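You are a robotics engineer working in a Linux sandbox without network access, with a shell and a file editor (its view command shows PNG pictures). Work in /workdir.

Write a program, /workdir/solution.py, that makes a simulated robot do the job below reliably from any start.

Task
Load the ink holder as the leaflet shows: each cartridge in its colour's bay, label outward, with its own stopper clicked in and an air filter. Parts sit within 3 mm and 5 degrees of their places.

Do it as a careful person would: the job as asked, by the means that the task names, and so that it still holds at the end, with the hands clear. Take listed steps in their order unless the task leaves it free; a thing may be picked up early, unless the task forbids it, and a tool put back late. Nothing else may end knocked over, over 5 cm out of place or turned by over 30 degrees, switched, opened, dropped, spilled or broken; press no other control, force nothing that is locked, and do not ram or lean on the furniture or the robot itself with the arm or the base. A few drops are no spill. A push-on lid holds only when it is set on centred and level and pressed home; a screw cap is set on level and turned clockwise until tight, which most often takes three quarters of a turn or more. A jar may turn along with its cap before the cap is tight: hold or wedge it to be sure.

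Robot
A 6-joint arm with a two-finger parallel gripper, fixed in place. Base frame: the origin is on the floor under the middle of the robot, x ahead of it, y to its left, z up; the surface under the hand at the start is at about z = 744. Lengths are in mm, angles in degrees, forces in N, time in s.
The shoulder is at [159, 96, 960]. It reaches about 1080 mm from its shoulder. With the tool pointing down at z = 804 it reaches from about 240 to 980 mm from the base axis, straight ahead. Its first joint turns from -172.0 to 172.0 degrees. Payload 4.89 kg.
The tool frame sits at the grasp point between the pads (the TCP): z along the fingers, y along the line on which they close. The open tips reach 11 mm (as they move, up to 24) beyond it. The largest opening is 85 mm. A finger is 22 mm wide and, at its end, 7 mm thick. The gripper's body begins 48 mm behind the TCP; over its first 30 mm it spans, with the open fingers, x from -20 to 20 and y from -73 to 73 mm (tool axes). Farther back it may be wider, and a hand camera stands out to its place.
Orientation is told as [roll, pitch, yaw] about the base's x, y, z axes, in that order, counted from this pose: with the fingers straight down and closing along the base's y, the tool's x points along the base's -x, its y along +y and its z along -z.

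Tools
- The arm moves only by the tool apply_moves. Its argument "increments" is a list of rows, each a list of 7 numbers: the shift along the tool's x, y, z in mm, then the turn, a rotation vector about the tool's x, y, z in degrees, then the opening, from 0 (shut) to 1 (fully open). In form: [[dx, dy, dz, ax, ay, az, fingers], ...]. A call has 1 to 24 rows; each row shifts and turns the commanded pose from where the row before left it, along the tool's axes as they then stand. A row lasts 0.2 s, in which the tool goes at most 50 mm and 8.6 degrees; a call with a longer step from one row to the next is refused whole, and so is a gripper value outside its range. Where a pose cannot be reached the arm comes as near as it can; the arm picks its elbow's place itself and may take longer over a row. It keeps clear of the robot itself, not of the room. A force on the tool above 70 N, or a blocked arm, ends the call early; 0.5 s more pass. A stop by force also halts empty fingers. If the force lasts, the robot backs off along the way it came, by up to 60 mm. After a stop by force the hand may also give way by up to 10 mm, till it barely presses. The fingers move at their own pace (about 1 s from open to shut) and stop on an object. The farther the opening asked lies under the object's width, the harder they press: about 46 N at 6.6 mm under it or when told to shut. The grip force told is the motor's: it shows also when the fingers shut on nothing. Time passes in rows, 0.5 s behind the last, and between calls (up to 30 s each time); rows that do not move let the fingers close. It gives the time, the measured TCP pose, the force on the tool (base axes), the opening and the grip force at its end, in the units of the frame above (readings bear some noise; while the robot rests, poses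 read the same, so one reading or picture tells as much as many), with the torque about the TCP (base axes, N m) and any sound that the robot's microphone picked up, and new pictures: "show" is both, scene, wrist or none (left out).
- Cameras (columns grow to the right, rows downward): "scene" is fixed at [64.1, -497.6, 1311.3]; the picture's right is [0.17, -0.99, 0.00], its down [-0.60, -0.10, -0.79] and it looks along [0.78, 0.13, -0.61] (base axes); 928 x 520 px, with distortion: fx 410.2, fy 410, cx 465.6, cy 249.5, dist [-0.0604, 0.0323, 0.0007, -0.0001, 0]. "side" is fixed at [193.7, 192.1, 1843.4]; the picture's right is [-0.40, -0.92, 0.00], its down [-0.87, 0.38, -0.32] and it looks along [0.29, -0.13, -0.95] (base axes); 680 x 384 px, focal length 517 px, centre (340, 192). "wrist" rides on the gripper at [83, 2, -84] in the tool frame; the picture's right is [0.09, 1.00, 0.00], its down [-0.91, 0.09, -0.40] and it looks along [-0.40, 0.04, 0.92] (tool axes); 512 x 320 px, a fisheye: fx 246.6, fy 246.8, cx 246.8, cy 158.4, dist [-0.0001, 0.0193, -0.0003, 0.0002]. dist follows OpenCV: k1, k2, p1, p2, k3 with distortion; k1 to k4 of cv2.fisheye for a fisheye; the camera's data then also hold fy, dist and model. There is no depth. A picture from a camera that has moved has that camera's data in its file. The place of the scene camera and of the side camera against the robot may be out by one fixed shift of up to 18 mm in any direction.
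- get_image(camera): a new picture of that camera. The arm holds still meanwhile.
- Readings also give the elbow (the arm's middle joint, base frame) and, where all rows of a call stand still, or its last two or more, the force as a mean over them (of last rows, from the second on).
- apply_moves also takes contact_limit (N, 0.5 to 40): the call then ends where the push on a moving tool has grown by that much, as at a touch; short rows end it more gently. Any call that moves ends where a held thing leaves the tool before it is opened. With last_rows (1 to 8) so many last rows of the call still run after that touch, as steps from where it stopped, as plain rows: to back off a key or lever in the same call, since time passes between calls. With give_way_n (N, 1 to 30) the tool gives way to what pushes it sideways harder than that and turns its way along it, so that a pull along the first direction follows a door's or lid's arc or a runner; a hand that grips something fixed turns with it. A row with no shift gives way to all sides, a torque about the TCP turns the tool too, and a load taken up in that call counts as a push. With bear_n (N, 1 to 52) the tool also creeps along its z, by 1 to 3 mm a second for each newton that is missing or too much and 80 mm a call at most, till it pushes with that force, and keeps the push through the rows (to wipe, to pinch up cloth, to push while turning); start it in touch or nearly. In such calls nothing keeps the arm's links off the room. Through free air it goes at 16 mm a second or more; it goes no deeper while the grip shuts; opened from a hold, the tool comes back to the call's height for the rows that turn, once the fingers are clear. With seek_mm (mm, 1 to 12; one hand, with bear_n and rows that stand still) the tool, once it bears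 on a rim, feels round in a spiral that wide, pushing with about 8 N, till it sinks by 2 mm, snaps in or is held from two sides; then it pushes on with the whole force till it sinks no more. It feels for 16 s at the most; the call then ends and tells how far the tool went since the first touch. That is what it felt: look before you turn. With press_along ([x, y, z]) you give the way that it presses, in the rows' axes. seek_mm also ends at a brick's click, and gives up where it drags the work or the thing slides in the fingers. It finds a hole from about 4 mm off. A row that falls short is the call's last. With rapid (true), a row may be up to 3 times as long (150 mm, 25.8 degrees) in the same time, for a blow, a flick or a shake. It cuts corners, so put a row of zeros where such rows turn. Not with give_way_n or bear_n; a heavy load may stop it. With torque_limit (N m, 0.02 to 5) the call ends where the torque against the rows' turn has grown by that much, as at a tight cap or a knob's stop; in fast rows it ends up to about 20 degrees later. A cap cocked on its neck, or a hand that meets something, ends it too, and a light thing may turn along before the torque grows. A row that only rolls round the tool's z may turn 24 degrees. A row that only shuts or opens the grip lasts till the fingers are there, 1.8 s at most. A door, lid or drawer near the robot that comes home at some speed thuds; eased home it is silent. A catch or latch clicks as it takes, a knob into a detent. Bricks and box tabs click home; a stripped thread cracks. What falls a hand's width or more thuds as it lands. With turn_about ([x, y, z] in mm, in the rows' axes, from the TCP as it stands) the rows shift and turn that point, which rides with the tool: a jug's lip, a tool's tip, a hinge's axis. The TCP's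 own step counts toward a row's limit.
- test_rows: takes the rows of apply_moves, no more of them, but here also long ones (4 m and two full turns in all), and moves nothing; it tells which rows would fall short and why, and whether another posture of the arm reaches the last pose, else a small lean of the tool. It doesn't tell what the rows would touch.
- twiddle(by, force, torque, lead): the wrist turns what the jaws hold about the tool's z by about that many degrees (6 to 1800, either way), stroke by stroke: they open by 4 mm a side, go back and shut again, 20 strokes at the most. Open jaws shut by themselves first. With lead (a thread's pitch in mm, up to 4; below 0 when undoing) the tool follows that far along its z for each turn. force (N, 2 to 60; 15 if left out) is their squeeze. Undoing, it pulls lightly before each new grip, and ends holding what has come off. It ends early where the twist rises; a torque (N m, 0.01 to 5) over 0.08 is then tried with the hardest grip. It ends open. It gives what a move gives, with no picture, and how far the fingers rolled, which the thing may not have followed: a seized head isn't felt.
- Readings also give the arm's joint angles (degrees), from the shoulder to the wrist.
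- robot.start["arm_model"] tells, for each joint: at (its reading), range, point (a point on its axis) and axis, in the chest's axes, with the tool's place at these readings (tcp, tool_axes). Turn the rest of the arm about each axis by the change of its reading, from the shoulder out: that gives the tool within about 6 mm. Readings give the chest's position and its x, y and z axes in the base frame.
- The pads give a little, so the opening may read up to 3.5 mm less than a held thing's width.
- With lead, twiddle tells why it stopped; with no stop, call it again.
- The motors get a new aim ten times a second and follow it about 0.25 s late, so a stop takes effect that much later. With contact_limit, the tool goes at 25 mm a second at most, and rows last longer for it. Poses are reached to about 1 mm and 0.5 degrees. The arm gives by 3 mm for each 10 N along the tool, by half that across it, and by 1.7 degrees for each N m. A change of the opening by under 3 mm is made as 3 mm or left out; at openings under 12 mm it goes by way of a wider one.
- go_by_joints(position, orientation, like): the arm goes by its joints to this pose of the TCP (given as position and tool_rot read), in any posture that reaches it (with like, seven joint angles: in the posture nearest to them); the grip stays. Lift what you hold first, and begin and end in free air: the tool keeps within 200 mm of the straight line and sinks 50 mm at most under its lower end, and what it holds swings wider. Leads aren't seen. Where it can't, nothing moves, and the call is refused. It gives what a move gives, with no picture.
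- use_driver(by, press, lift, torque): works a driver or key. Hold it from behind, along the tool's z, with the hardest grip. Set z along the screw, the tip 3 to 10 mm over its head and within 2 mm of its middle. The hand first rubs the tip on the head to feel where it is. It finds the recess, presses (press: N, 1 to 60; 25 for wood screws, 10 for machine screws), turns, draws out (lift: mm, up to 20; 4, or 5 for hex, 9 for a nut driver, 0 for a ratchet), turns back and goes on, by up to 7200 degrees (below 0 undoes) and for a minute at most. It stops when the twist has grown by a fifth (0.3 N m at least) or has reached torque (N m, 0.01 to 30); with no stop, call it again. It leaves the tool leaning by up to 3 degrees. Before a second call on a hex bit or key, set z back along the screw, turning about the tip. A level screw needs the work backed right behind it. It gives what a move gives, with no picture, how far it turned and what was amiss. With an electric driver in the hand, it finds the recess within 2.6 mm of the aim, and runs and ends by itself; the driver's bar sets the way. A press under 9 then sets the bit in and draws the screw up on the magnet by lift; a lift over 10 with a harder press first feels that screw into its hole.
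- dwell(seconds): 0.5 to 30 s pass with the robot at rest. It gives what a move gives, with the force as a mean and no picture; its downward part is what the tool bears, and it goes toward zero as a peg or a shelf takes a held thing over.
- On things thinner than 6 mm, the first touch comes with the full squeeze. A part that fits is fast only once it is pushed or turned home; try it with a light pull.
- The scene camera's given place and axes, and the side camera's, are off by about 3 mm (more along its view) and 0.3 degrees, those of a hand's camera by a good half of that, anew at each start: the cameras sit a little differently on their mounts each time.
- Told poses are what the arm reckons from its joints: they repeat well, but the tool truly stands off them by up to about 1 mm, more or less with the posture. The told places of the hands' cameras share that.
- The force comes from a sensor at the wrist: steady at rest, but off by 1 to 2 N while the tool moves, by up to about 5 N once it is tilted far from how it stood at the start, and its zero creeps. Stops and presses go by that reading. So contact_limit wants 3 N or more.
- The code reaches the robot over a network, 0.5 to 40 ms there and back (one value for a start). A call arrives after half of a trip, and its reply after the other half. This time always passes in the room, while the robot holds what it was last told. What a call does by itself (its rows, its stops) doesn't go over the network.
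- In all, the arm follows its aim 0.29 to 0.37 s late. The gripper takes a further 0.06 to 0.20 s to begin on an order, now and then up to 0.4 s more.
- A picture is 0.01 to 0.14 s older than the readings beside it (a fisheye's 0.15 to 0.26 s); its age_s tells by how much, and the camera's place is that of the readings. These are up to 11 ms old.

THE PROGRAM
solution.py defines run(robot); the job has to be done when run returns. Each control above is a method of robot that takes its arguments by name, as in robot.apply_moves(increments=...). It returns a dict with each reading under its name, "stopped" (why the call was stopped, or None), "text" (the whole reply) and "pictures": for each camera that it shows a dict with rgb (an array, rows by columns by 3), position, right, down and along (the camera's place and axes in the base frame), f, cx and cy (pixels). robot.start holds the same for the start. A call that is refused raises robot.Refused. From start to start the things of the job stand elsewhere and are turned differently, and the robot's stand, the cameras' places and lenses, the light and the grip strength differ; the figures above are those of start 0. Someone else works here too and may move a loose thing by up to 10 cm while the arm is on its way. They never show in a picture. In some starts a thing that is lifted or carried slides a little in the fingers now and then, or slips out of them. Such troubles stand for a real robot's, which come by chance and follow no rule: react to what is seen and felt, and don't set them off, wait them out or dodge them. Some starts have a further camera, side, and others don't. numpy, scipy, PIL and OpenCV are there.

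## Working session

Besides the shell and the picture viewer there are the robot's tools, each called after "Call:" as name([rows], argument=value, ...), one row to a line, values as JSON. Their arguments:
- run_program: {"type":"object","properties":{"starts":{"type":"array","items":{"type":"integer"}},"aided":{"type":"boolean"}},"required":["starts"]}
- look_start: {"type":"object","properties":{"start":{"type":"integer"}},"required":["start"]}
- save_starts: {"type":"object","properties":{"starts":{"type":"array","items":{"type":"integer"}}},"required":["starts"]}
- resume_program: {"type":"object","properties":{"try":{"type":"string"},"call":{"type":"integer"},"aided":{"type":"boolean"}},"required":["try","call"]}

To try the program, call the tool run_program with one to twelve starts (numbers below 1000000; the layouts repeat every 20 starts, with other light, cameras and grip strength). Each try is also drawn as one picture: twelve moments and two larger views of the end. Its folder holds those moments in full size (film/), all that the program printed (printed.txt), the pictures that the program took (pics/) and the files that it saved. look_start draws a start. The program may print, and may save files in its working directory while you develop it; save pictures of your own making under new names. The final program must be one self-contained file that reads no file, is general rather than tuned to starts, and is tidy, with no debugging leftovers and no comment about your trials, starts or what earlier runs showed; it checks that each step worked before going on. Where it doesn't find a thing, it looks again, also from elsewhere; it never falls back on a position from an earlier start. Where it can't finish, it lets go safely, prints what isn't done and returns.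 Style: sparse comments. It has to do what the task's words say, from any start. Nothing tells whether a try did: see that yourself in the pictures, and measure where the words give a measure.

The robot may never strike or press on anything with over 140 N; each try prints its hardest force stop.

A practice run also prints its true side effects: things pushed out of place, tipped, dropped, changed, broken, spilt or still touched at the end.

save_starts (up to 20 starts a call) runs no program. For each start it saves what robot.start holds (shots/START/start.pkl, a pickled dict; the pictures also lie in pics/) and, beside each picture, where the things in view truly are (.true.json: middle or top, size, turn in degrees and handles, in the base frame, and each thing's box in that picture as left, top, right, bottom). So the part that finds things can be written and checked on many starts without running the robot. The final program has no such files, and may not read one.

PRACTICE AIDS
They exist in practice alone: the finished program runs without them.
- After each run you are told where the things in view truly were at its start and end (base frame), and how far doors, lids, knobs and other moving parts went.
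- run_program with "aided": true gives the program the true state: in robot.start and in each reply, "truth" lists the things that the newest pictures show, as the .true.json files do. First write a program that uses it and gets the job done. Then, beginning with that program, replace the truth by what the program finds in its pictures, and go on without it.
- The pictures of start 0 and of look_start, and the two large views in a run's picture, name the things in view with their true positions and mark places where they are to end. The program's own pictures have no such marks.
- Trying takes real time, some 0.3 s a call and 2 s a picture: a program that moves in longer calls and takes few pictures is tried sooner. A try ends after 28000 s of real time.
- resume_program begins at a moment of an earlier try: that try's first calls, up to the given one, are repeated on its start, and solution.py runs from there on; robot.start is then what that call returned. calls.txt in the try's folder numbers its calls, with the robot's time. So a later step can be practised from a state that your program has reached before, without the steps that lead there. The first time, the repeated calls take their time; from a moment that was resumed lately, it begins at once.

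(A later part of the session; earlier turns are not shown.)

Call:
run_program(starts=[530,531,532,533,534,535,536,537,538,539])

```text
start 530: the program ran to its end; ended at 1972 s after 959 calls; force stops 0; side effects: none; picture: runs/036_start530/film.png
truly, at the start (base frame, mm): black ink cartridge middle [460.0, 434.0, 783.0], turned 48.0 degrees; air filter middle [814.0, 134.0, 751.0], turned 38.0 degrees; cyan ink cartridge middle [743.0, 310.0, 783.0], turned -126.0 degrees; air filter middle [445.0, 25.0, 751.0], turned -10.0 degrees; magenta ink cartridge middle [681.0, 420.0, 783.0], turned -34.0 degrees; air filter middle [503.0, -13.0, 751.0], turned -55.0 degrees; yellow ink cartridge middle [607.0, 453.0, 783.0], turned 26.0 degrees; air filter middle [780.0, -18.0, 751.0], turned 59.0 degrees; orange ink cartridge middle [512.0, 324.0, 783.0], turned 116.0 degrees; air filter middle [568.0, -68.0, 751.0], turned -136.0 degrees; grey ink cartridge middle [582.0, 376.0, 783.0], turned -17.0 degrees; air filter middle [751.0, -323.0, 751.0], turned 0.0 degrees; black stopper middle [535.0, -268.0, 743.0], turned -25.0 degrees; cyan stopper middle [592.0, 120.0, 743.0], turned -105.0 degrees; magenta stopper middle [556.0, 7.0, 743.0], turned -20.0 degrees; yellow stopper middle [605.0, -273.0, 743.0], turned 63.0 degrees
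truly, at the end (base frame, mm): black ink cartridge middle [645.0, 223.0, 795.0], turned -85.0 degrees; air filter middle [663.0, 178.0, 845.0], turned 39.0 degrees; cyan ink cartridge middle [649.0, 176.0, 795.0], turned -85.0 degrees; air filter middle [676.0, 36.0, 845.0], turned -10.0 degrees; magenta ink cartridge middle [653.0, 129.0, 795.0], turned -85.0 degrees; air filter middle [671.0, 84.0, 845.0], turned -55.0 degrees; yellow ink cartridge middle [657.0, 82.0, 795.0], turned -85.0 degrees; air filter middle [667.0, 131.0, 845.0], turned 45.0 degrees; orange ink cartridge middle [661.0, 35.0, 795.0], turned -85.0 degrees; air filter middle [659.0, 224.0, 845.0], turned -132.0 degrees; grey ink cartridge middle [665.0, -12.0, 795.0], turned -85.0 degrees; air filter middle [679.0, -11.0, 845.0], turned 0.0 degrees; black stopper middle [630.0, 222.0, 845.0], turned -173.0 degrees; cyan stopper middle [634.0, 175.0, 845.0], turned -177.0 degrees; magenta stopper middle [638.0, 128.0, 845.0], turned 137.0 degrees; yellow stopper middle [642.0, 81.0, 845.0], turned 34.0 degrees
Setback: it slipped out of the fingers.
Setback: it slipped out of the fingers.
Setback: it has slid in the fingers.
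The holder is loaded.

start 531: the program ran to its end; ended at 1857 s after 868 calls; force stops 0; side effects: none; picture: runs/036_start531/film.png
truly, at the start (base frame, mm): black ink cartridge middle [520.0, -10.0, 778.0], turned 176.0 degrees; air filter middle [628.0, -124.0, 746.0], turned -161.0 degrees; cyan ink cartridge middle [917.0, 319.0, 778.0], turned 6.0 degrees; air filter middle [819.0, -460.0, 746.0], turned -131.0 degrees; magenta ink cartridge middle [726.0, 271.0, 778.0], turned -16.0 degrees; air filter middle [767.0, -249.0, 740.0], turned -10.0 degrees; yellow ink cartridge middle [820.0, 177.0, 778.0], turned -179.0 degrees; air filter middle [580.0, -533.0, 746.0], turned -94.0 degrees; orange ink cartridge middle [823.0, 31.0, 778.0], turned 80.0 degrees; air filter middle [489.0, -219.0, 746.0], turned 121.0 degrees; grey ink cartridge middle [606.0, 194.0, 778.0], turned -93.0 degrees; air filter middle [771.0, -310.0, 746.0], turned -138.0 degrees; black stopper middle [551.0, -469.0, 738.0], turned 3.0 degrees; cyan stopper middle [775.0, -563.0, 738.0], turned -99.0 degrees; magenta stopper middle [866.0, -239.0, 740.0], turned 45.0 degrees; yellow stopper middle [813.0, -136.0, 738.0], turned 123.0 degrees
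truly, at the end (base frame, mm): black ink cartridge middle [732.0, -20.0, 790.0], turned -97.0 degrees; air filter middle [742.0, -68.0, 840.0], turned -161.0 degrees; cyan ink cartridge middle [728.0, -66.0, 790.0], turned -97.0 degrees; air filter middle [726.0, -208.0, 840.0], turned -131.0 degrees; magenta ink cartridge middle [722.0, -113.0, 790.0], turned -97.0 degrees; air filter middle [737.0, -115.0, 840.0], turned 107.0 degrees; yellow ink cartridge middle [717.0, -160.0, 790.0], turned -97.0 degrees; air filter middle [720.0, -255.0, 840.0], turned -93.0 degrees; orange ink cartridge middle [711.0, -207.0, 790.0], turned -97.0 degrees; air filter middle [731.0, -162.0, 840.0], turned 121.0 degrees; grey ink cartridge middle [705.0, -253.0, 790.0], turned -97.0 degrees; air filter middle [747.0, -22.0, 840.0], turned -138.0 degrees; black stopper middle [718.0, -18.0, 839.0], turned 121.0 degrees; cyan stopper middle [713.0, -64.0, 839.0], turned 147.0 degrees; magenta stopper middle [708.0, -111.0, 839.0], turned -158.0 degrees; yellow stopper middle [702.0, -158.0, 839.0], turned 39.0 degrees
Setback: there is no room to grip a stopper.
Setback: it has slid in the fingers.
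The holder is loaded.

start 532: the program ran to its end; ended at 1723 s after 805 calls; force stops 0; side effects: none; picture: runs/036_start532/film.png
truly, at the start (base frame, mm): black ink cartridge middle [852.0, 470.0, 797.0], turned 45.0 degrees; air filter middle [857.0, 95.0, 762.0], turned 42.0 degrees; cyan ink cartridge middle [735.0, 288.0, 797.0], turned -5.0 degrees; air filter middle [798.0, 41.0, 765.0], turned -132.0 degrees; magenta ink cartridge middle [627.0, 292.0, 797.0], turned 176.0 degrees; air filter middle [871.0, -131.0, 765.0], turned -140.0 degrees; yellow ink cartridge middle [655.0, 398.0, 797.0], turned 155.0 degrees; air filter middle [611.0, -33.0, 765.0], turned -178.0 degrees; orange ink cartridge middle [825.0, 406.0, 797.0], turned -106.0 degrees; air filter middle [573.0, 39.0, 765.0], turned 149.0 degrees; grey ink cartridge middle [896.0, 225.0, 797.0], turned -144.0 degrees; air filter middle [570.0, -139.0, 765.0], turned 146.0 degrees; black stopper middle [814.0, -332.0, 757.0], turned -161.0 degrees; cyan stopper middle [786.0, -139.0, 757.0], turned 101.0 degrees; magenta stopper middle [738.0, -20.0, 769.0], turned 173.0 degrees; yellow stopper middle [842.0, 29.0, 757.0], turned -96.0 degrees
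truly, at the end (base frame, mm): black ink cartridge middle [741.0, 166.0, 809.0], turned -91.0 degrees; air filter middle [756.0, 119.0, 859.0], turned -101.0 degrees; cyan ink cartridge middle [741.0, 119.0, 809.0], turned -91.0 degrees; air filter middle [756.0, 166.0, 859.0], turned -132.0 degrees; magenta ink cartridge middle [740.0, 72.0, 809.0], turned -91.0 degrees; air filter middle [753.0, -22.0, 859.0], turned -140.0 degrees; yellow ink cartridge middle [739.0, 25.0, 809.0], turned -91.0 degrees; air filter middle [753.0, 25.0, 859.0], turned -177.0 degrees; orange ink cartridge middle [738.0, -22.0, 809.0], turned -91.0 degrees; air filter middle [754.0, 72.0, 859.0], turned 149.0 degrees; grey ink cartridge middle [737.0, -69.0, 809.0], turned -91.0 degrees; air filter middle [752.0, -69.0, 859.0], turned 147.0 degrees; black stopper middle [727.0, 166.0, 858.0], turned -147.0 degrees; cyan stopper middle [727.0, 119.0, 858.0], turned -130.0 degrees; magenta stopper middle [725.0, 73.0, 858.0], turned 151.0 degrees; yellow stopper middle [724.0, 25.0, 858.0], turned 81.0 degrees
Setback: there is no room to grip a stopper.
The holder is loaded.

start 533: the program ran to its end; ended at 1673 s after 803 calls; force stops 0; side effects: none; picture: runs/036_start533/film.png
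truly, at the start (base frame, mm): black ink cartridge middle [690.0, 393.0, 780.0], turned -31.0 degrees; air filter middle [689.0, 10.0, 748.0], turned 63.0 degrees; cyan ink cartridge middle [529.0, 278.0, 780.0], turned -11.0 degrees; air filter middle [766.0, 20.0, 760.0], turned -160.0 degrees; magenta ink cartridge middle [627.0, 286.0, 780.0], turned -88.0 degrees; air filter middle [606.0, -217.0, 748.0], turned 102.0 degrees; yellow ink cartridge middle [566.0, 158.0, 780.0], turned 38.0 degrees; air filter middle [607.0, -125.0, 748.0], turned 4.0 degrees; orange ink cartridge middle [803.0, 441.0, 780.0], turned -175.0 degrees; air filter middle [655.0, -207.0, 748.0], turned -179.0 degrees; grey ink cartridge middle [818.0, 280.0, 780.0], turned 19.0 degrees; air filter middle [655.0, 48.0, 748.0], turned -1.0 degrees; black stopper middle [904.0, -88.0, 740.0], turned 81.0 degrees; cyan stopper middle [673.0, 99.0, 740.0], turned 144.0 degrees; magenta stopper middle [596.0, 24.0, 740.0], turned 123.0 degrees; yellow stopper middle [680.0, -69.0, 740.0], turned -113.0 degrees
truly, at the end (base frame, mm): black ink cartridge middle [744.0, 202.0, 792.0], turned -86.0 degrees; air filter middle [758.0, 203.0, 842.0], turned 64.0 degrees; cyan ink cartridge middle [747.0, 155.0, 792.0], turned -86.0 degrees; air filter middle [765.0, 109.0, 842.0], turned -5.0 degrees; magenta ink cartridge middle [750.0, 108.0, 792.0], turned -86.0 degrees; air filter middle [775.0, -33.0, 842.0], turned 102.0 degrees; yellow ink cartridge middle [754.0, 61.0, 792.0], turned -86.0 degrees; air filter middle [768.0, 62.0, 842.0], turned 5.0 degrees; orange ink cartridge middle [757.0, 13.0, 792.0], turned -86.0 degrees; air filter middle [771.0, 14.0, 842.0], turned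 -179.0 degrees; grey ink cartridge middle [760.0, -34.0, 792.0], turned -86.0 degrees; air filter middle [761.0, 155.0, 842.0], turned 0.0 degrees; black stopper middle [730.0, 201.0, 841.0], turned -128.0 degrees; cyan stopper middle [733.0, 154.0, 841.0], turned 159.0 degrees; magenta stopper middle [736.0, 107.0, 841.0], turned 150.0 degrees; yellow stopper middle [739.0, 60.0, 841.0], turned 149.0 degrees
Setback: there is no room to grip a filter.
The holder is loaded.

start 534: the program ran to its end; ended at 1491 s after 728 calls; force stops 0; side effects: none; picture: runs/036_start534/film.png
truly, at the start (base frame, mm): black ink cartridge middle [670.0, 110.0, 782.0], turned 77.0 degrees; air filter middle [878.0, -386.0, 750.0], turned 133.0 degrees; cyan ink cartridge middle [736.0, 307.0, 782.0], turned -46.0 degrees; air filter middle [669.0, -210.0, 750.0], turned 165.0 degrees; magenta ink cartridge middle [549.0, -116.0, 782.0], turned 12.0 degrees; air filter middle [689.0, -504.0, 750.0], turned -46.0 degrees; yellow ink cartridge middle [720.0, 217.0, 782.0], turned -57.0 degrees; air filter middle [609.0, -236.0, 750.0], turned 103.0 degrees; orange ink cartridge middle [843.0, 90.0, 782.0], turned 173.0 degrees; air filter middle [690.0, -147.0, 750.0], turned -17.0 degrees; grey ink cartridge middle [774.0, 113.0, 782.0], turned -79.0 degrees; air filter middle [827.0, -263.0, 750.0], turned -90.0 degrees; black stopper middle [583.0, -367.0, 742.0], turned 157.0 degrees; cyan stopper middle [705.0, -270.0, 742.0], turned 31.0 degrees; magenta stopper middle [635.0, -531.0, 742.0], turned -99.0 degrees; yellow stopper middle [901.0, -257.0, 742.0], turned 21.0 degrees
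truly, at the end (base frame, mm): black ink cartridge middle [763.0, 9.0, 794.0], turned -92.0 degrees; air filter middle [771.0, -180.0, 844.0], turned 134.0 degrees; cyan ink cartridge middle [761.0, -37.0, 794.0], turned -92.0 degrees; air filter middle [778.0, 9.0, 844.0], turned 166.0 degrees; magenta ink cartridge middle [759.0, -85.0, 794.0], turned -92.0 degrees; air filter middle [769.0, -227.0, 844.0], turned -46.0 degrees; yellow ink cartridge middle [758.0, -132.0, 794.0], turned -93.0 degrees; air filter middle [773.0, -133.0, 844.0], turned 103.0 degrees; orange ink cartridge middle [756.0, -179.0, 794.0], turned -92.0 degrees; air filter middle [776.0, -38.0, 844.0], turned -17.0 degrees; grey ink cartridge middle [754.0, -226.0, 794.0], turned -92.0 degrees; air filter middle [774.0, -86.0, 844.0], turned -90.0 degrees; black stopper middle [749.0, 10.0, 844.0], turned 143.0 degrees; cyan stopper middle [747.0, -37.0, 844.0], turned 142.0 degrees; magenta stopper middle [745.0, -84.0, 844.0], turned -147.0 degrees; yellow stopper middle [743.0, -131.0, 844.0], turned -143.0 degrees
The holder is loaded.

start 535: the program ran to its end; ended at 1613 s after 818 calls; force stops 0; side effects: none; picture: runs/036_start535/film.png
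truly, at the start (base frame, mm): black ink cartridge middle [605.0, 293.0, 778.0], turned 51.0 degrees; air filter middle [798.0, -45.0, 740.0], turned -64.0 degrees; cyan ink cartridge middle [856.0, 185.0, 778.0], turned -28.0 degrees; air filter middle [573.0, -140.0, 746.0], turned -82.0 degrees; magenta ink cartridge middle [520.0, -29.0, 778.0], turned -158.0 degrees; air filter middle [638.0, -204.0, 746.0], turned -121.0 degrees; yellow ink cartridge middle [608.0, 161.0, 778.0], turned -110.0 degrees; air filter middle [803.0, -215.0, 746.0], turned -165.0 degrees; orange ink cartridge middle [600.0, -62.0, 778.0], turned 9.0 degrees; air filter middle [632.0, -145.0, 746.0], turned 150.0 degrees; grey ink cartridge middle [839.0, 297.0, 778.0], turned 30.0 degrees; air filter middle [556.0, -237.0, 746.0], turned -1.0 degrees; cyan stopper middle [669.0, 45.0, 738.0], turned -152.0 degrees; magenta stopper middle [818.0, -413.0, 738.0], turned 166.0 degrees; yellow stopper middle [687.0, -237.0, 738.0], turned -89.0 degrees; orange stopper middle [528.0, -385.0, 738.0], turned 31.0 degrees
truly, at the end (base frame, mm): black ink cartridge middle [734.0, 77.0, 790.0], turned -95.0 degrees; air filter middle [729.0, -159.0, 840.0], turned 59.0 degrees; cyan ink cartridge middle [730.0, 30.0, 790.0], turned -95.0 degrees; air filter middle [744.0, 29.0, 840.0], turned -82.0 degrees; magenta ink cartridge middle [726.0, -17.0, 790.0], turned -95.0 degrees; air filter middle [737.0, -66.0, 840.0], turned -121.0 degrees; yellow ink cartridge middle [722.0, -64.0, 790.0], turned -95.0 degrees; air filter middle [740.0, -18.0, 840.0], turned -165.0 degrees; orange ink cartridge middle [719.0, -111.0, 790.0], turned -95.0 degrees; air filter middle [749.0, 76.0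, 840.0], turned 150.0 degrees; grey ink cartridge middle [715.0, -158.0, 790.0], turned -95.0 degrees; air filter middle [733.0, -112.0, 840.0], turned -1.0 degrees; black stopper middle [720.0, 79.0, 839.0], turned 130.0 degrees; cyan stopper middle [715.0, 31.0, 839.0], turned 131.0 degrees; magenta stopper middle [712.0, -15.0, 839.0], turned 142.0 degrees; yellow stopper middle [708.0, -63.0, 839.0], turned 109.0 degrees
The holder is loaded.

start 536: the program ran to its end; ended at 2290 s after 1114 calls; force stops 0; side effects: none; picture: runs/036_start536/film.png
truly, at the start (base frame, mm): black ink cartridge middle [485.0, 318.0, 781.0], turned -58.0 degrees; air filter middle [623.0, -459.0, 749.0], turned 121.0 degrees; cyan ink cartridge middle [667.0, 384.0, 781.0], turned -180.0 degrees; air filter middle [406.0, -347.0, 743.0], turned 85.0 degrees; magenta ink cartridge middle [474.0, 114.0, 781.0], turned -146.0 degrees; air filter middle [705.0, -205.0, 749.0], turned 178.0 degrees; yellow ink cartridge middle [654.0, 205.0, 781.0], turned 175.0 degrees; air filter middle [382.0, -397.0, 749.0], turned 153.0 degrees; orange ink cartridge middle [461.0, 246.0, 781.0], turned 91.0 degrees; air filter middle [458.0, -52.0, 749.0], turned 116.0 degrees; grey ink cartridge middle [760.0, 132.0, 781.0], turned 179.0 degrees; air filter middle [713.0, -383.0, 749.0], turned -70.0 degrees; black stopper middle [470.0, -1.0, 741.0], turned -42.0 degrees; cyan stopper middle [537.0, -127.0, 741.0], turned 74.0 degrees; magenta stopper middle [721.0, -300.0, 741.0], turned -5.0 degrees; yellow stopper middle [437.0, -96.0, 741.0], turned -71.0 degrees
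truly, at the end (base frame, mm): black ink cartridge middle [626.0, 97.0, 793.0], turned -91.0 degrees; air filter middle [637.0, -92.0, 843.0], turned 121.0 degrees; cyan ink cartridge middle [625.0, 50.0, 793.0], turned -91.0 degrees; air filter middle [638.0, -45.0, 843.0], turned 172.0 degrees; magenta ink cartridge middle [624.0, 2.0, 793.0], turned -91.0 degrees; air filter middle [641.0, 96.0, 843.0], turned 178.0 degrees; yellow ink cartridge middle [623.0, -44.0, 793.0], turned -91.0 degrees; air filter middle [636.0, -139.0, 843.0], turned 153.0 degrees; orange ink cartridge middle [623.0, -91.0, 793.0], turned -91.0 degrees; air filter middle [640.0, 50.0, 843.0], turned 116.0 degrees; grey ink cartridge middle [622.0, -138.0, 793.0], turned -91.0 degrees; air filter middle [638.0, 2.0, 843.0], turned -70.0 degrees; black stopper middle [612.0, 97.0, 843.0], turned 176.0 degrees; cyan stopper middle [611.0, 51.0, 843.0], turned -27.0 degrees; magenta stopper middle [610.0, 3.0, 843.0], turned 141.0 degrees; yellow stopper middle [609.0, -44.0, 843.0], turned -177.0 degrees
Setback: it slipped out of the fingers.
Setback: it slipped out of the fingers.
The holder is loaded.

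start 537: the program ran to its end; ended at 1566 s after 762 calls; force stops 0; side effects: none; picture: runs/036_start537/film.png
truly, at the start (base frame, mm): black ink cartridge middle [628.0, 390.0, 782.0], turned -143.0 degrees; air filter middle [388.0, -204.0, 750.0], turned -164.0 degrees; cyan ink cartridge middle [689.0, 187.0, 782.0], turned -116.0 degrees; air filter middle [656.0, 110.0, 750.0], turned -140.0 degrees; magenta ink cartridge middle [361.0, 273.0, 782.0], turned 176.0 degrees; air filter middle [568.0, -366.0, 750.0], turned 22.0 degrees; yellow ink cartridge middle [425.0, 208.0, 782.0], turned 5.0 degrees; air filter middle [389.0, -306.0, 750.0], turned -32.0 degrees; orange ink cartridge middle [568.0, 275.0, 782.0], turned -19.0 degrees; air filter middle [695.0, -277.0, 750.0], turned 23.0 degrees; grey ink cartridge middle [590.0, 544.0, 782.0], turned -101.0 degrees; air filter middle [522.0, -375.0, 750.0], turned -92.0 degrees; black stopper middle [737.0, 7.0, 742.0], turned 76.0 degrees; cyan stopper middle [720.0, -162.0, 742.0], turned 120.0 degrees; magenta stopper middle [410.0, -123.0, 742.0], turned 25.0 degrees; yellow stopper middle [431.0, 22.0, 742.0], turned 161.0 degrees
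truly, at the end (base frame, mm): black ink cartridge middle [581.0, 174.0, 794.0], turned -92.0 degrees; air filter middle [593.0, 126.0, 844.0], turned -164.0 degrees; cyan ink cartridge middle [579.0, 127.0, 794.0], turned -92.0 degrees; air filter middle [595.0, 173.0, 844.0], turned -140.0 degrees; magenta ink cartridge middle [577.0, 79.0, 794.0], turned -92.0 degrees; air filter middle [588.0, -15.0, 844.0], turned 22.0 degrees; yellow ink cartridge middle [576.0, 32.0, 794.0], turned -92.0 degrees; air filter middle [590.0, 32.0, 844.0], turned -32.0 degrees; orange ink cartridge middle [574.0, -15.0, 794.0], turned -92.0 degrees; air filter middle [591.0, 78.0, 844.0], turned 23.0 degrees; grey ink cartridge middle [572.0, -61.0, 794.0], turned -92.0 degrees; air filter middle [586.0, -62.0, 844.0], turned -92.0 degrees; black stopper middle [566.0, 174.0, 844.0], turned 167.0 degrees; cyan stopper middle [565.0, 127.0, 844.0], turned 145.0 degrees; magenta stopper middle [562.0, 79.0, 844.0], turned 159.0 degrees; yellow stopper middle [561.0, 33.0, 844.0], turned 143.0 degrees
Setback: it slipped out of the fingers.
The holder is loaded.

start 538: the program ran to its end; ended at 1236 s after 521 calls; force stops 0; side effects: none; picture: runs/036_start538/film.png
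truly, at the start (base frame, mm): black ink cartridge middle [644.0, 243.0, 797.0], turned -139.0 degrees; air filter middle [820.0, -53.0, 765.0], turned -136.0 degrees; cyan ink cartridge middle [826.0, 131.0, 797.0], turned -172.0 degrees; air filter middle [807.0, -265.0, 765.0], turned -134.0 degrees; magenta ink cartridge middle [566.0, 73.0, 797.0], turned -90.0 degrees; air filter middle [570.0, -271.0, 765.0], turned -162.0 degrees; yellow ink cartridge middle [664.0, 77.0, 797.0], turned -91.0 degrees; air filter middle [575.0, -23.0, 765.0], turned 17.0 degrees; orange ink cartridge middle [773.0, 253.0, 797.0], turned -156.0 degrees; air filter middle [877.0, -268.0, 765.0], turned 103.0 degrees; grey ink cartridge middle [631.0, 396.0, 797.0], turned -59.0 degrees; air filter middle [626.0, -262.0, 765.0], turned 149.0 degrees; black stopper middle [614.0, -505.0, 757.0], turned 146.0 degrees; cyan stopper middle [563.0, -385.0, 757.0], turned -56.0 degrees; magenta stopper middle [639.0, -44.0, 757.0], turned -77.0 degrees; yellow stopper middle [612.0, -197.0, 757.0], turned 14.0 degrees
truly, at the end (base frame, mm): black ink cartridge middle [804.0, 92.0, 777.0], turned -120.0 degrees; air filter middle [820.0, -53.0, 765.0], turned -136.0 degrees; cyan ink cartridge middle [826.0, 131.0, 797.0], turned -165.0 degrees; air filter middle [807.0, -265.0, 765.0], turned -134.0 degrees; magenta ink cartridge middle [566.0, 73.0, 797.0], turned -90.0 degrees; air filter middle [570.0, -271.0, 765.0], turned -162.0 degrees; yellow ink cartridge middle [664.0, 77.0, 797.0], turned -91.0 degrees; air filter middle [575.0, -23.0, 765.0], turned 17.0 degrees; orange ink cartridge middle [773.0, 253.0, 797.0], turned -156.0 degrees; air filter middle [877.0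, -268.0, 765.0], turned 103.0 degrees; grey ink cartridge middle [631.0, 396.0, 797.0], turned -59.0 degrees; air filter middle [628.0, -175.0, 759.0], turned 179.0 degrees; black stopper middle [614.0, -505.0, 757.0], turned 146.0 degrees; cyan stopper middle [563.0, -385.0, 757.0], turned -56.0 degrees; magenta stopper middle [568.0, -108.0, 757.0], turned 96.0 degrees; yellow stopper middle [569.0, -188.0, 757.0], turned -94.0 degrees
Setback: it slipped out of the fingers.
Setback: there is no room to grip a cartridge.
Setback: there is no room to grip a cartridge.
Setback: there is no room to grip a cartridge.
Setback: there is no room to grip a cartridge.
Setback: there is no room to grip a cartridge.
Setback: there is no room to grip a cartridge.
Setback: there is no room to grip a cartridge.
Setback: there is no room to grip a cartridge.
Setback: there is no room to grip a cartridge.
Setback: there is no room to grip a cartridge.
Setback: there is no room to grip a cartridge.
Setback: there is no room to grip a cartridge.
Setback: there is no room to grip a cartridge.
Setback: there is no room to grip a cartridge.
Setback: there is no room to grip a cartridge.
Setback: there is no room to grip a cartridge.
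Setback: there is no room to grip a cartridge.
Setback: there is no room to grip a cartridge.
Setback: there is no room to grip a cartridge.
Setback: there is no room to grip a cartridge.
Not done: cartridge for black, cyan, magenta, yellow, orange, grey; filter for black, cyan, magenta, yellow, orange, grey; stopper for black, cyan, magenta, yellow, orange, grey.

start 539: the program ran to its end; ended at 1717 s after 841 calls; force stops 0; side effects: none; picture: runs/036_start539/film.png
truly, at the start (base frame, mm): black ink cartridge middle [809.0, 455.0, 789.0], turned -175.0 degrees; air filter middle [692.0, -444.0, 757.0], turned 136.0 degrees; cyan ink cartridge middle [676.0, 383.0, 789.0], turned 101.0 degrees; air filter middle [739.0, -167.0, 757.0], turned -113.0 degrees; magenta ink cartridge middle [812.0, 251.0, 789.0], turned 92.0 degrees; air filter middle [539.0, -52.0, 757.0], turned 80.0 degrees; yellow ink cartridge middle [518.0, 186.0, 789.0], turned 80.0 degrees; air filter middle [436.0, -52.0, 757.0], turned -152.0 degrees; orange ink cartridge middle [657.0, 251.0, 789.0], turned -83.0 degrees; air filter middle [541.0, -97.0, 757.0], turned 20.0 degrees; grey ink cartridge middle [538.0, 305.0, 789.0], turned -180.0 degrees; air filter middle [436.0, -167.0, 757.0], turned -90.0 degrees; black stopper middle [613.0, -164.0, 749.0], turned 3.0 degrees; cyan stopper middle [761.0, -218.0, 749.0], turned 73.0 degrees; magenta stopper middle [587.0, -26.0, 749.0], turned -140.0 degrees; yellow stopper middle [741.0, 48.0, 749.0], turned 66.0 degrees
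truly, at the end (base frame, mm): black ink cartridge middle [671.0, 132.0, 801.0], turned -95.0 degrees; air filter middle [664.0, -104.0, 851.0], turned 136.0 degrees; cyan ink cartridge middle [666.0, 85.0, 801.0], turned -95.0 degrees; air filter middle [685.0, 131.0, 851.0], turned -112.0 degrees; magenta ink cartridge middle [661.0, 38.0, 801.0], turned -95.0 degrees; air filter middle [680.0, 83.0, 851.0], turned 80.0 degrees; yellow ink cartridge middle [658.0, -9.0, 801.0], turned -95.0 degrees; air filter middle [672.0, -10.0, 851.0], turned -152.0 degrees; orange ink cartridge middle [653.0, -56.0, 801.0], turned -95.0 degrees; air filter middle [676.0, 37.0, 851.0], turned 20.0 degrees; grey ink cartridge middle [650.0, -103.0, 801.0], turned -95.0 degrees; air filter middle [668.0, -57.0, 851.0], turned -90.0 degrees; black stopper middle [656.0, 134.0, 851.0], turned -141.0 degrees; cyan stopper middle [652.0, 86.0, 851.0], turned -164.0 degrees; magenta stopper middle [647.0, 39.0, 851.0], turned 146.0 degrees; yellow stopper middle [643.0, -8.0, 851.0], turned 155.0 degrees
The holder is loaded.
```

View /workdir/runs/036_start538/film.png

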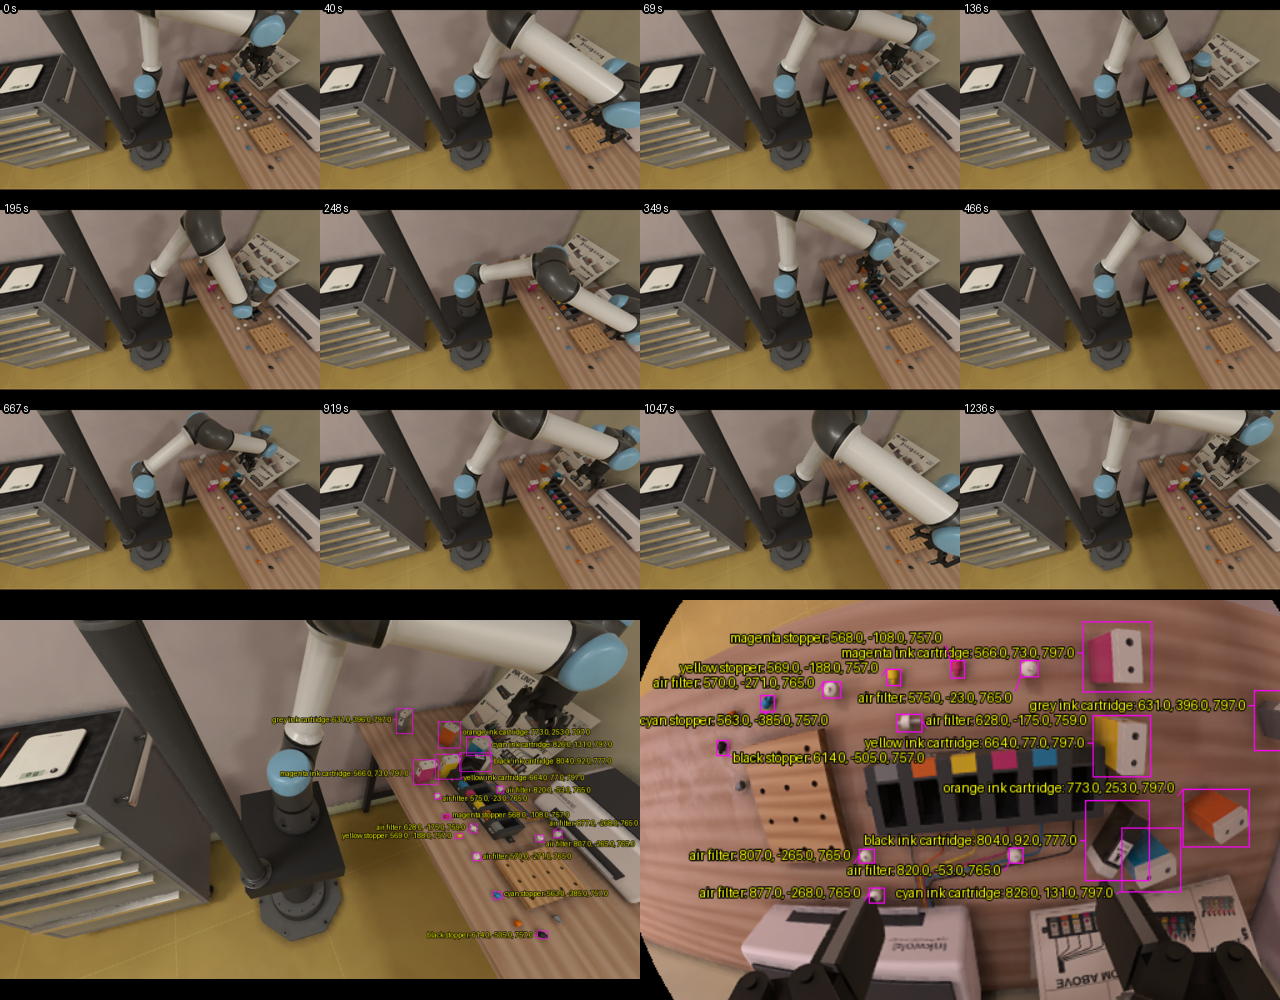

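```bash
cd /workdir && ls src && wc -l src/* && cat mk.sh ed.py dev.py
```

```text
a_geom.py
b_arm.py
c_edges.py
d_holder.py
e_cartridge.py
f_small.py
g_room.py
g_tumbled.py
h_plan.py
j_hand.py
k_eyes.py
m_job.py
w_dbg.py
x_chaos.py
x_close.py
x_collect.py
x_exp.py
x_reach.py
x_run.py
   170 src/a_geom.py
   185 src/b_arm.py
    61 src/c_edges.py
    66 src/d_holder.py
   148 src/e_cartridge.py
   185 src/f_small.py
   215 src/g_room.py
    76 src/g_tumbled.py
   276 src/h_plan.py
   194 src/j_hand.py
   218 src/k_eyes.py
   231 src/m_job.py
    38 src/w_dbg.py
    23 src/x_chaos.py
    28 src/x_close.py
    39 src/x_collect.py
    67 src/x_exp.py
    34 src/x_reach.py
    18 src/x_run.py
  2272 total
#!/bin/bash
# ./mk.sh -> debug build; ./mk.sh final -> clean build; ./mk.sh x_foo -> debug build + experiment
cd /workdir
if [ "$1" = final ]; then cat src/[a-v]_*.py | grep -v '#DBG' > solution.py
elif [ -n "$1" ]; then cat src/[a-w]_*.py src/$1.py > solution.py
else cat src/[a-w]_*.py > solution.py; fi
python -m py_compile solution.py
def sub(path, *pairs):
    path='/workdir/src/'+path+'.py'; s=open(path).read()
    for a,b in zip(pairs[::2],pairs[1::2]):
        assert s.count(a)==1,(path,s.count(a),a[:80]); s=s.replace(a,b)
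    open(path,'w').write(s)
def span(path, a, b, new):
    """replace from marker a up to (not including) marker b (None = end)"""
    path='/workdir/src/'+path+'.py'; s=open(path).read(); assert s.count(a)==1,(path,s.count(a),a); i=s.index(a); j=len(s) if b is None else s.index(b,i+1)
    open(path,'w').write(s[:i]+new+s[j:])
import glob,pickle,time,sys
for f in sorted(glob.glob('/workdir/src/[a-w]_*.py')): exec(compile(open(f).read(),f,'exec'))
def loadD(path):
    out=[]
    for d in pickle.load(open(path,'rb')):
        v=View(d['pic'],Pose(*d['tool']),Pose(*d['mount']),d['w']); v.tag=d['tag']; v.truth=d['truth']; v.mount=Pose(*d['mount']); out.append(v)
    return out
def mont(ims,cols,out='v/a.png',sc=1,labels=None):
    ims=[np.ascontiguousarray(np.clip(i,0,255).astype(np.uint8)) for i in ims]
    ims=[i if i.ndim==3 else np.dstack([i]*3) for i in ims]
    if sc!=1: ims=[cv2.resize(i,None,fx=sc,fy=sc,interpolation=cv2.INTER_CUBIC if sc>1 else cv2.INTER_AREA) for i in ims]
    for k,i in enumerate(ims): cv2.putText(i,str(labels[k] if labels else k),(3,12),0,.45,(0,255,0),1)
    H=max(i.shape[0] for i in ims);W=max(i.shape[1] for i in ims)
    ims=[np.pad(i,((0,H-i.shape[0]),(0,W-i.shape[1]),(0,0))) for i in ims]
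    while len(ims)%cols: ims.append(ims[0]*0)
    cv2.imwrite(out,np.vstack([np.hstack(ims[i:i+cols]) for i in range(0,len(ims),cols)])[:,:,::-1])
np.set_printoptions(precision=2,suppress=True,linewidth=200)
def loadS(s):
    c=pickle.load(open('/workdir/data/cal.pkl','rb'))[s]; H=Pose(*c[:2]); M=Pose(*c[2:]); V=[]
    for d in pickle.load(open(f'/workdir/data/D{s}.pkl','rb')):
        v=View(d['pic'],H.inverse()@Pose(*d['tool']),M,d['w']); v.tag=d['tag']; v.truth=d['truth']; V.append(v)
    T=[dict(t,centre=H.local(t['centre']),yaw=t['yaw']-heading(H.R[:,0])) for t in V[0].truth]
    return V,T,H
def draw(v,pts,sc=2,col=(0,255,0),im=None):
    if im is None: im=cv2.resize(v.rgb,None,fx=sc,fy=sc,interpolation=cv2.INTER_CUBIC).clip(0,255).astype(np.uint8)
    for p in v.project(np.reshape(pts,(-1,3))):
        if np.abs(p).max()<2000: cv2.circle(im,tuple(int(round(c*16)) for c in (p+.5)*sc-.5),12,col,-1,cv2.LINE_AA,4)
    return im
def boxpts(lo,hi,sp=8):
    o=[]
    for k in range(3):
        ax=[[lo[i],hi[i]] for i in range(3)]; ax[k]=np.linspace(lo[k],hi[k],int((hi[k]-lo[k])/sp)+2); o.append(lattice(*ax))
    return np.concatenate(o)
def crop(v,p,r=24,sc=4,pts=None,gain=1):
    c=np.round(v.project(p)).astype(int)
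    M=np.array([[sc,0,(r-c[0]+.5)*sc-.5],[0,sc,(r-c[1]+.5)*sc-.5]],float)
    im=(cv2.warpAffine(v.rgb,M,(2*r*sc,2*r*sc),flags=cv2.INTER_CUBIC)*gain).clip(0,255).astype(np.uint8)
    if pts is not None:
        for q in v.project(np.reshape(pts,(-1,3))):
            q=M@np.r_[q,1]; cv2.circle(im,(int(q[0]*16),int(q[1]*16)),10,(0,255,0),-1,cv2.LINE_AA,4)
    return im
def tri(obs):
    A=np.zeros((3,3));b=np.zeros(3)
    for v,px in obs:
        r=v.ray(px); P=np.eye(3)-np.outer(r,r); A+=P; b+=P@v.pose.p
    return np.linalg.solve(A,b)
def showfit(P,kind,m,a,gain=1,r=56,sc=1.25):
    im=cv2.resize((P.rgb*gain).clip(0,255).astype(np.uint8),None,fx=sc,fy=sc,interpolation=cv2.INTER_CUBIC)
    c,p,n=P.contour(SHAPES[kind],m[None],a[None])
    for q in (P.pixels(c+p)[0]+.5)*sc-.5: cv2.circle(im,(int(q[0]*16),int(q[1]*16)),8,(0,255,0),-1,cv2.LINE_AA,4)
    k=int((P.HALF-r)*sc); return im[k:-k,k:-k]
def groups(s):
    V=loadD(f'/workdir/data/C{s}.pkl'); G={}
    for v in V:
        if v.tag[0]=='part': G.setdefault(v.tag[1],[]).append(v)
    return V,list(G.values())
CS=[100,111,115,101,102,103,105,106,108,110,112,113,117,120,135]
def loadV(run,t0=0,t1=1e9):
    import os
    d=f'/workdir/runs/{run}'; out=[]
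    files=sorted(glob.glob(d+'/pics/*_wrist.png'),key=lambda f:int(os.path.basename(f).split('_')[0]))
    L=pickle.load(open(d+'/V.pkl','rb')); files=files[len(files)-len(L):] if len(files)>=len(L) else None
    for k,e in enumerate(L):
        if not t0<=e['clock']<=t1: continue
        f=files[k] if files else d+'/pics/%03d_wrist.png'%e['call']
        if not os.path.exists(f): continue
        v=View(dict(e['pic'],rgb=cv2.imread(f)[:,:,::-1]),Pose(*e['tool']),Pose(*e['mount']),e['w']); v.clock=e['clock']; v.call=e['call']; v.truth=e['truth']; v.mount=Pose(*e['mount']); v.base=Pose(*e['base']); v.file=f; out.append(v)
    return out
def loadF(run,k0=0,k1=None):
    "views of a final-build run (no V.pkl), in the holder frame"
    import os,json
    files=sorted(glob.glob(f'/workdir/runs/{run}/pics/*_wrist.png'),key=lambda f:int(os.path.basename(f).split('_')[0]))[1:]
    def cam(f):
        j=json.load(open(f[:-3]+'json')); return dict(j,rgb=cv2.imread(f)[:,:,::-1]),Pose(j['position'],Rotation.from_matrix(np.array([j['right'],j['down'],j['along']]).T).as_matrix())
    M=Pose([560,0,1120],tool_axes(0)).inverse()@cam(files[0])[1]
    def view(f,H,mount):
        p,c=cam(f); v=View(p,H.inverse()@c@M.inverse(),mount,85); v.file=f; v.mount=mount; v.H=H; return v
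    V=[view(f,Pose(),M) for f in files[:7]]
    H,M2,_=fit_holder(V[1:],spot_holder(V[0],744+HOLDER[2])[1],M)
    return [view(f,H,M2) for f in files[k0:k1]]
```

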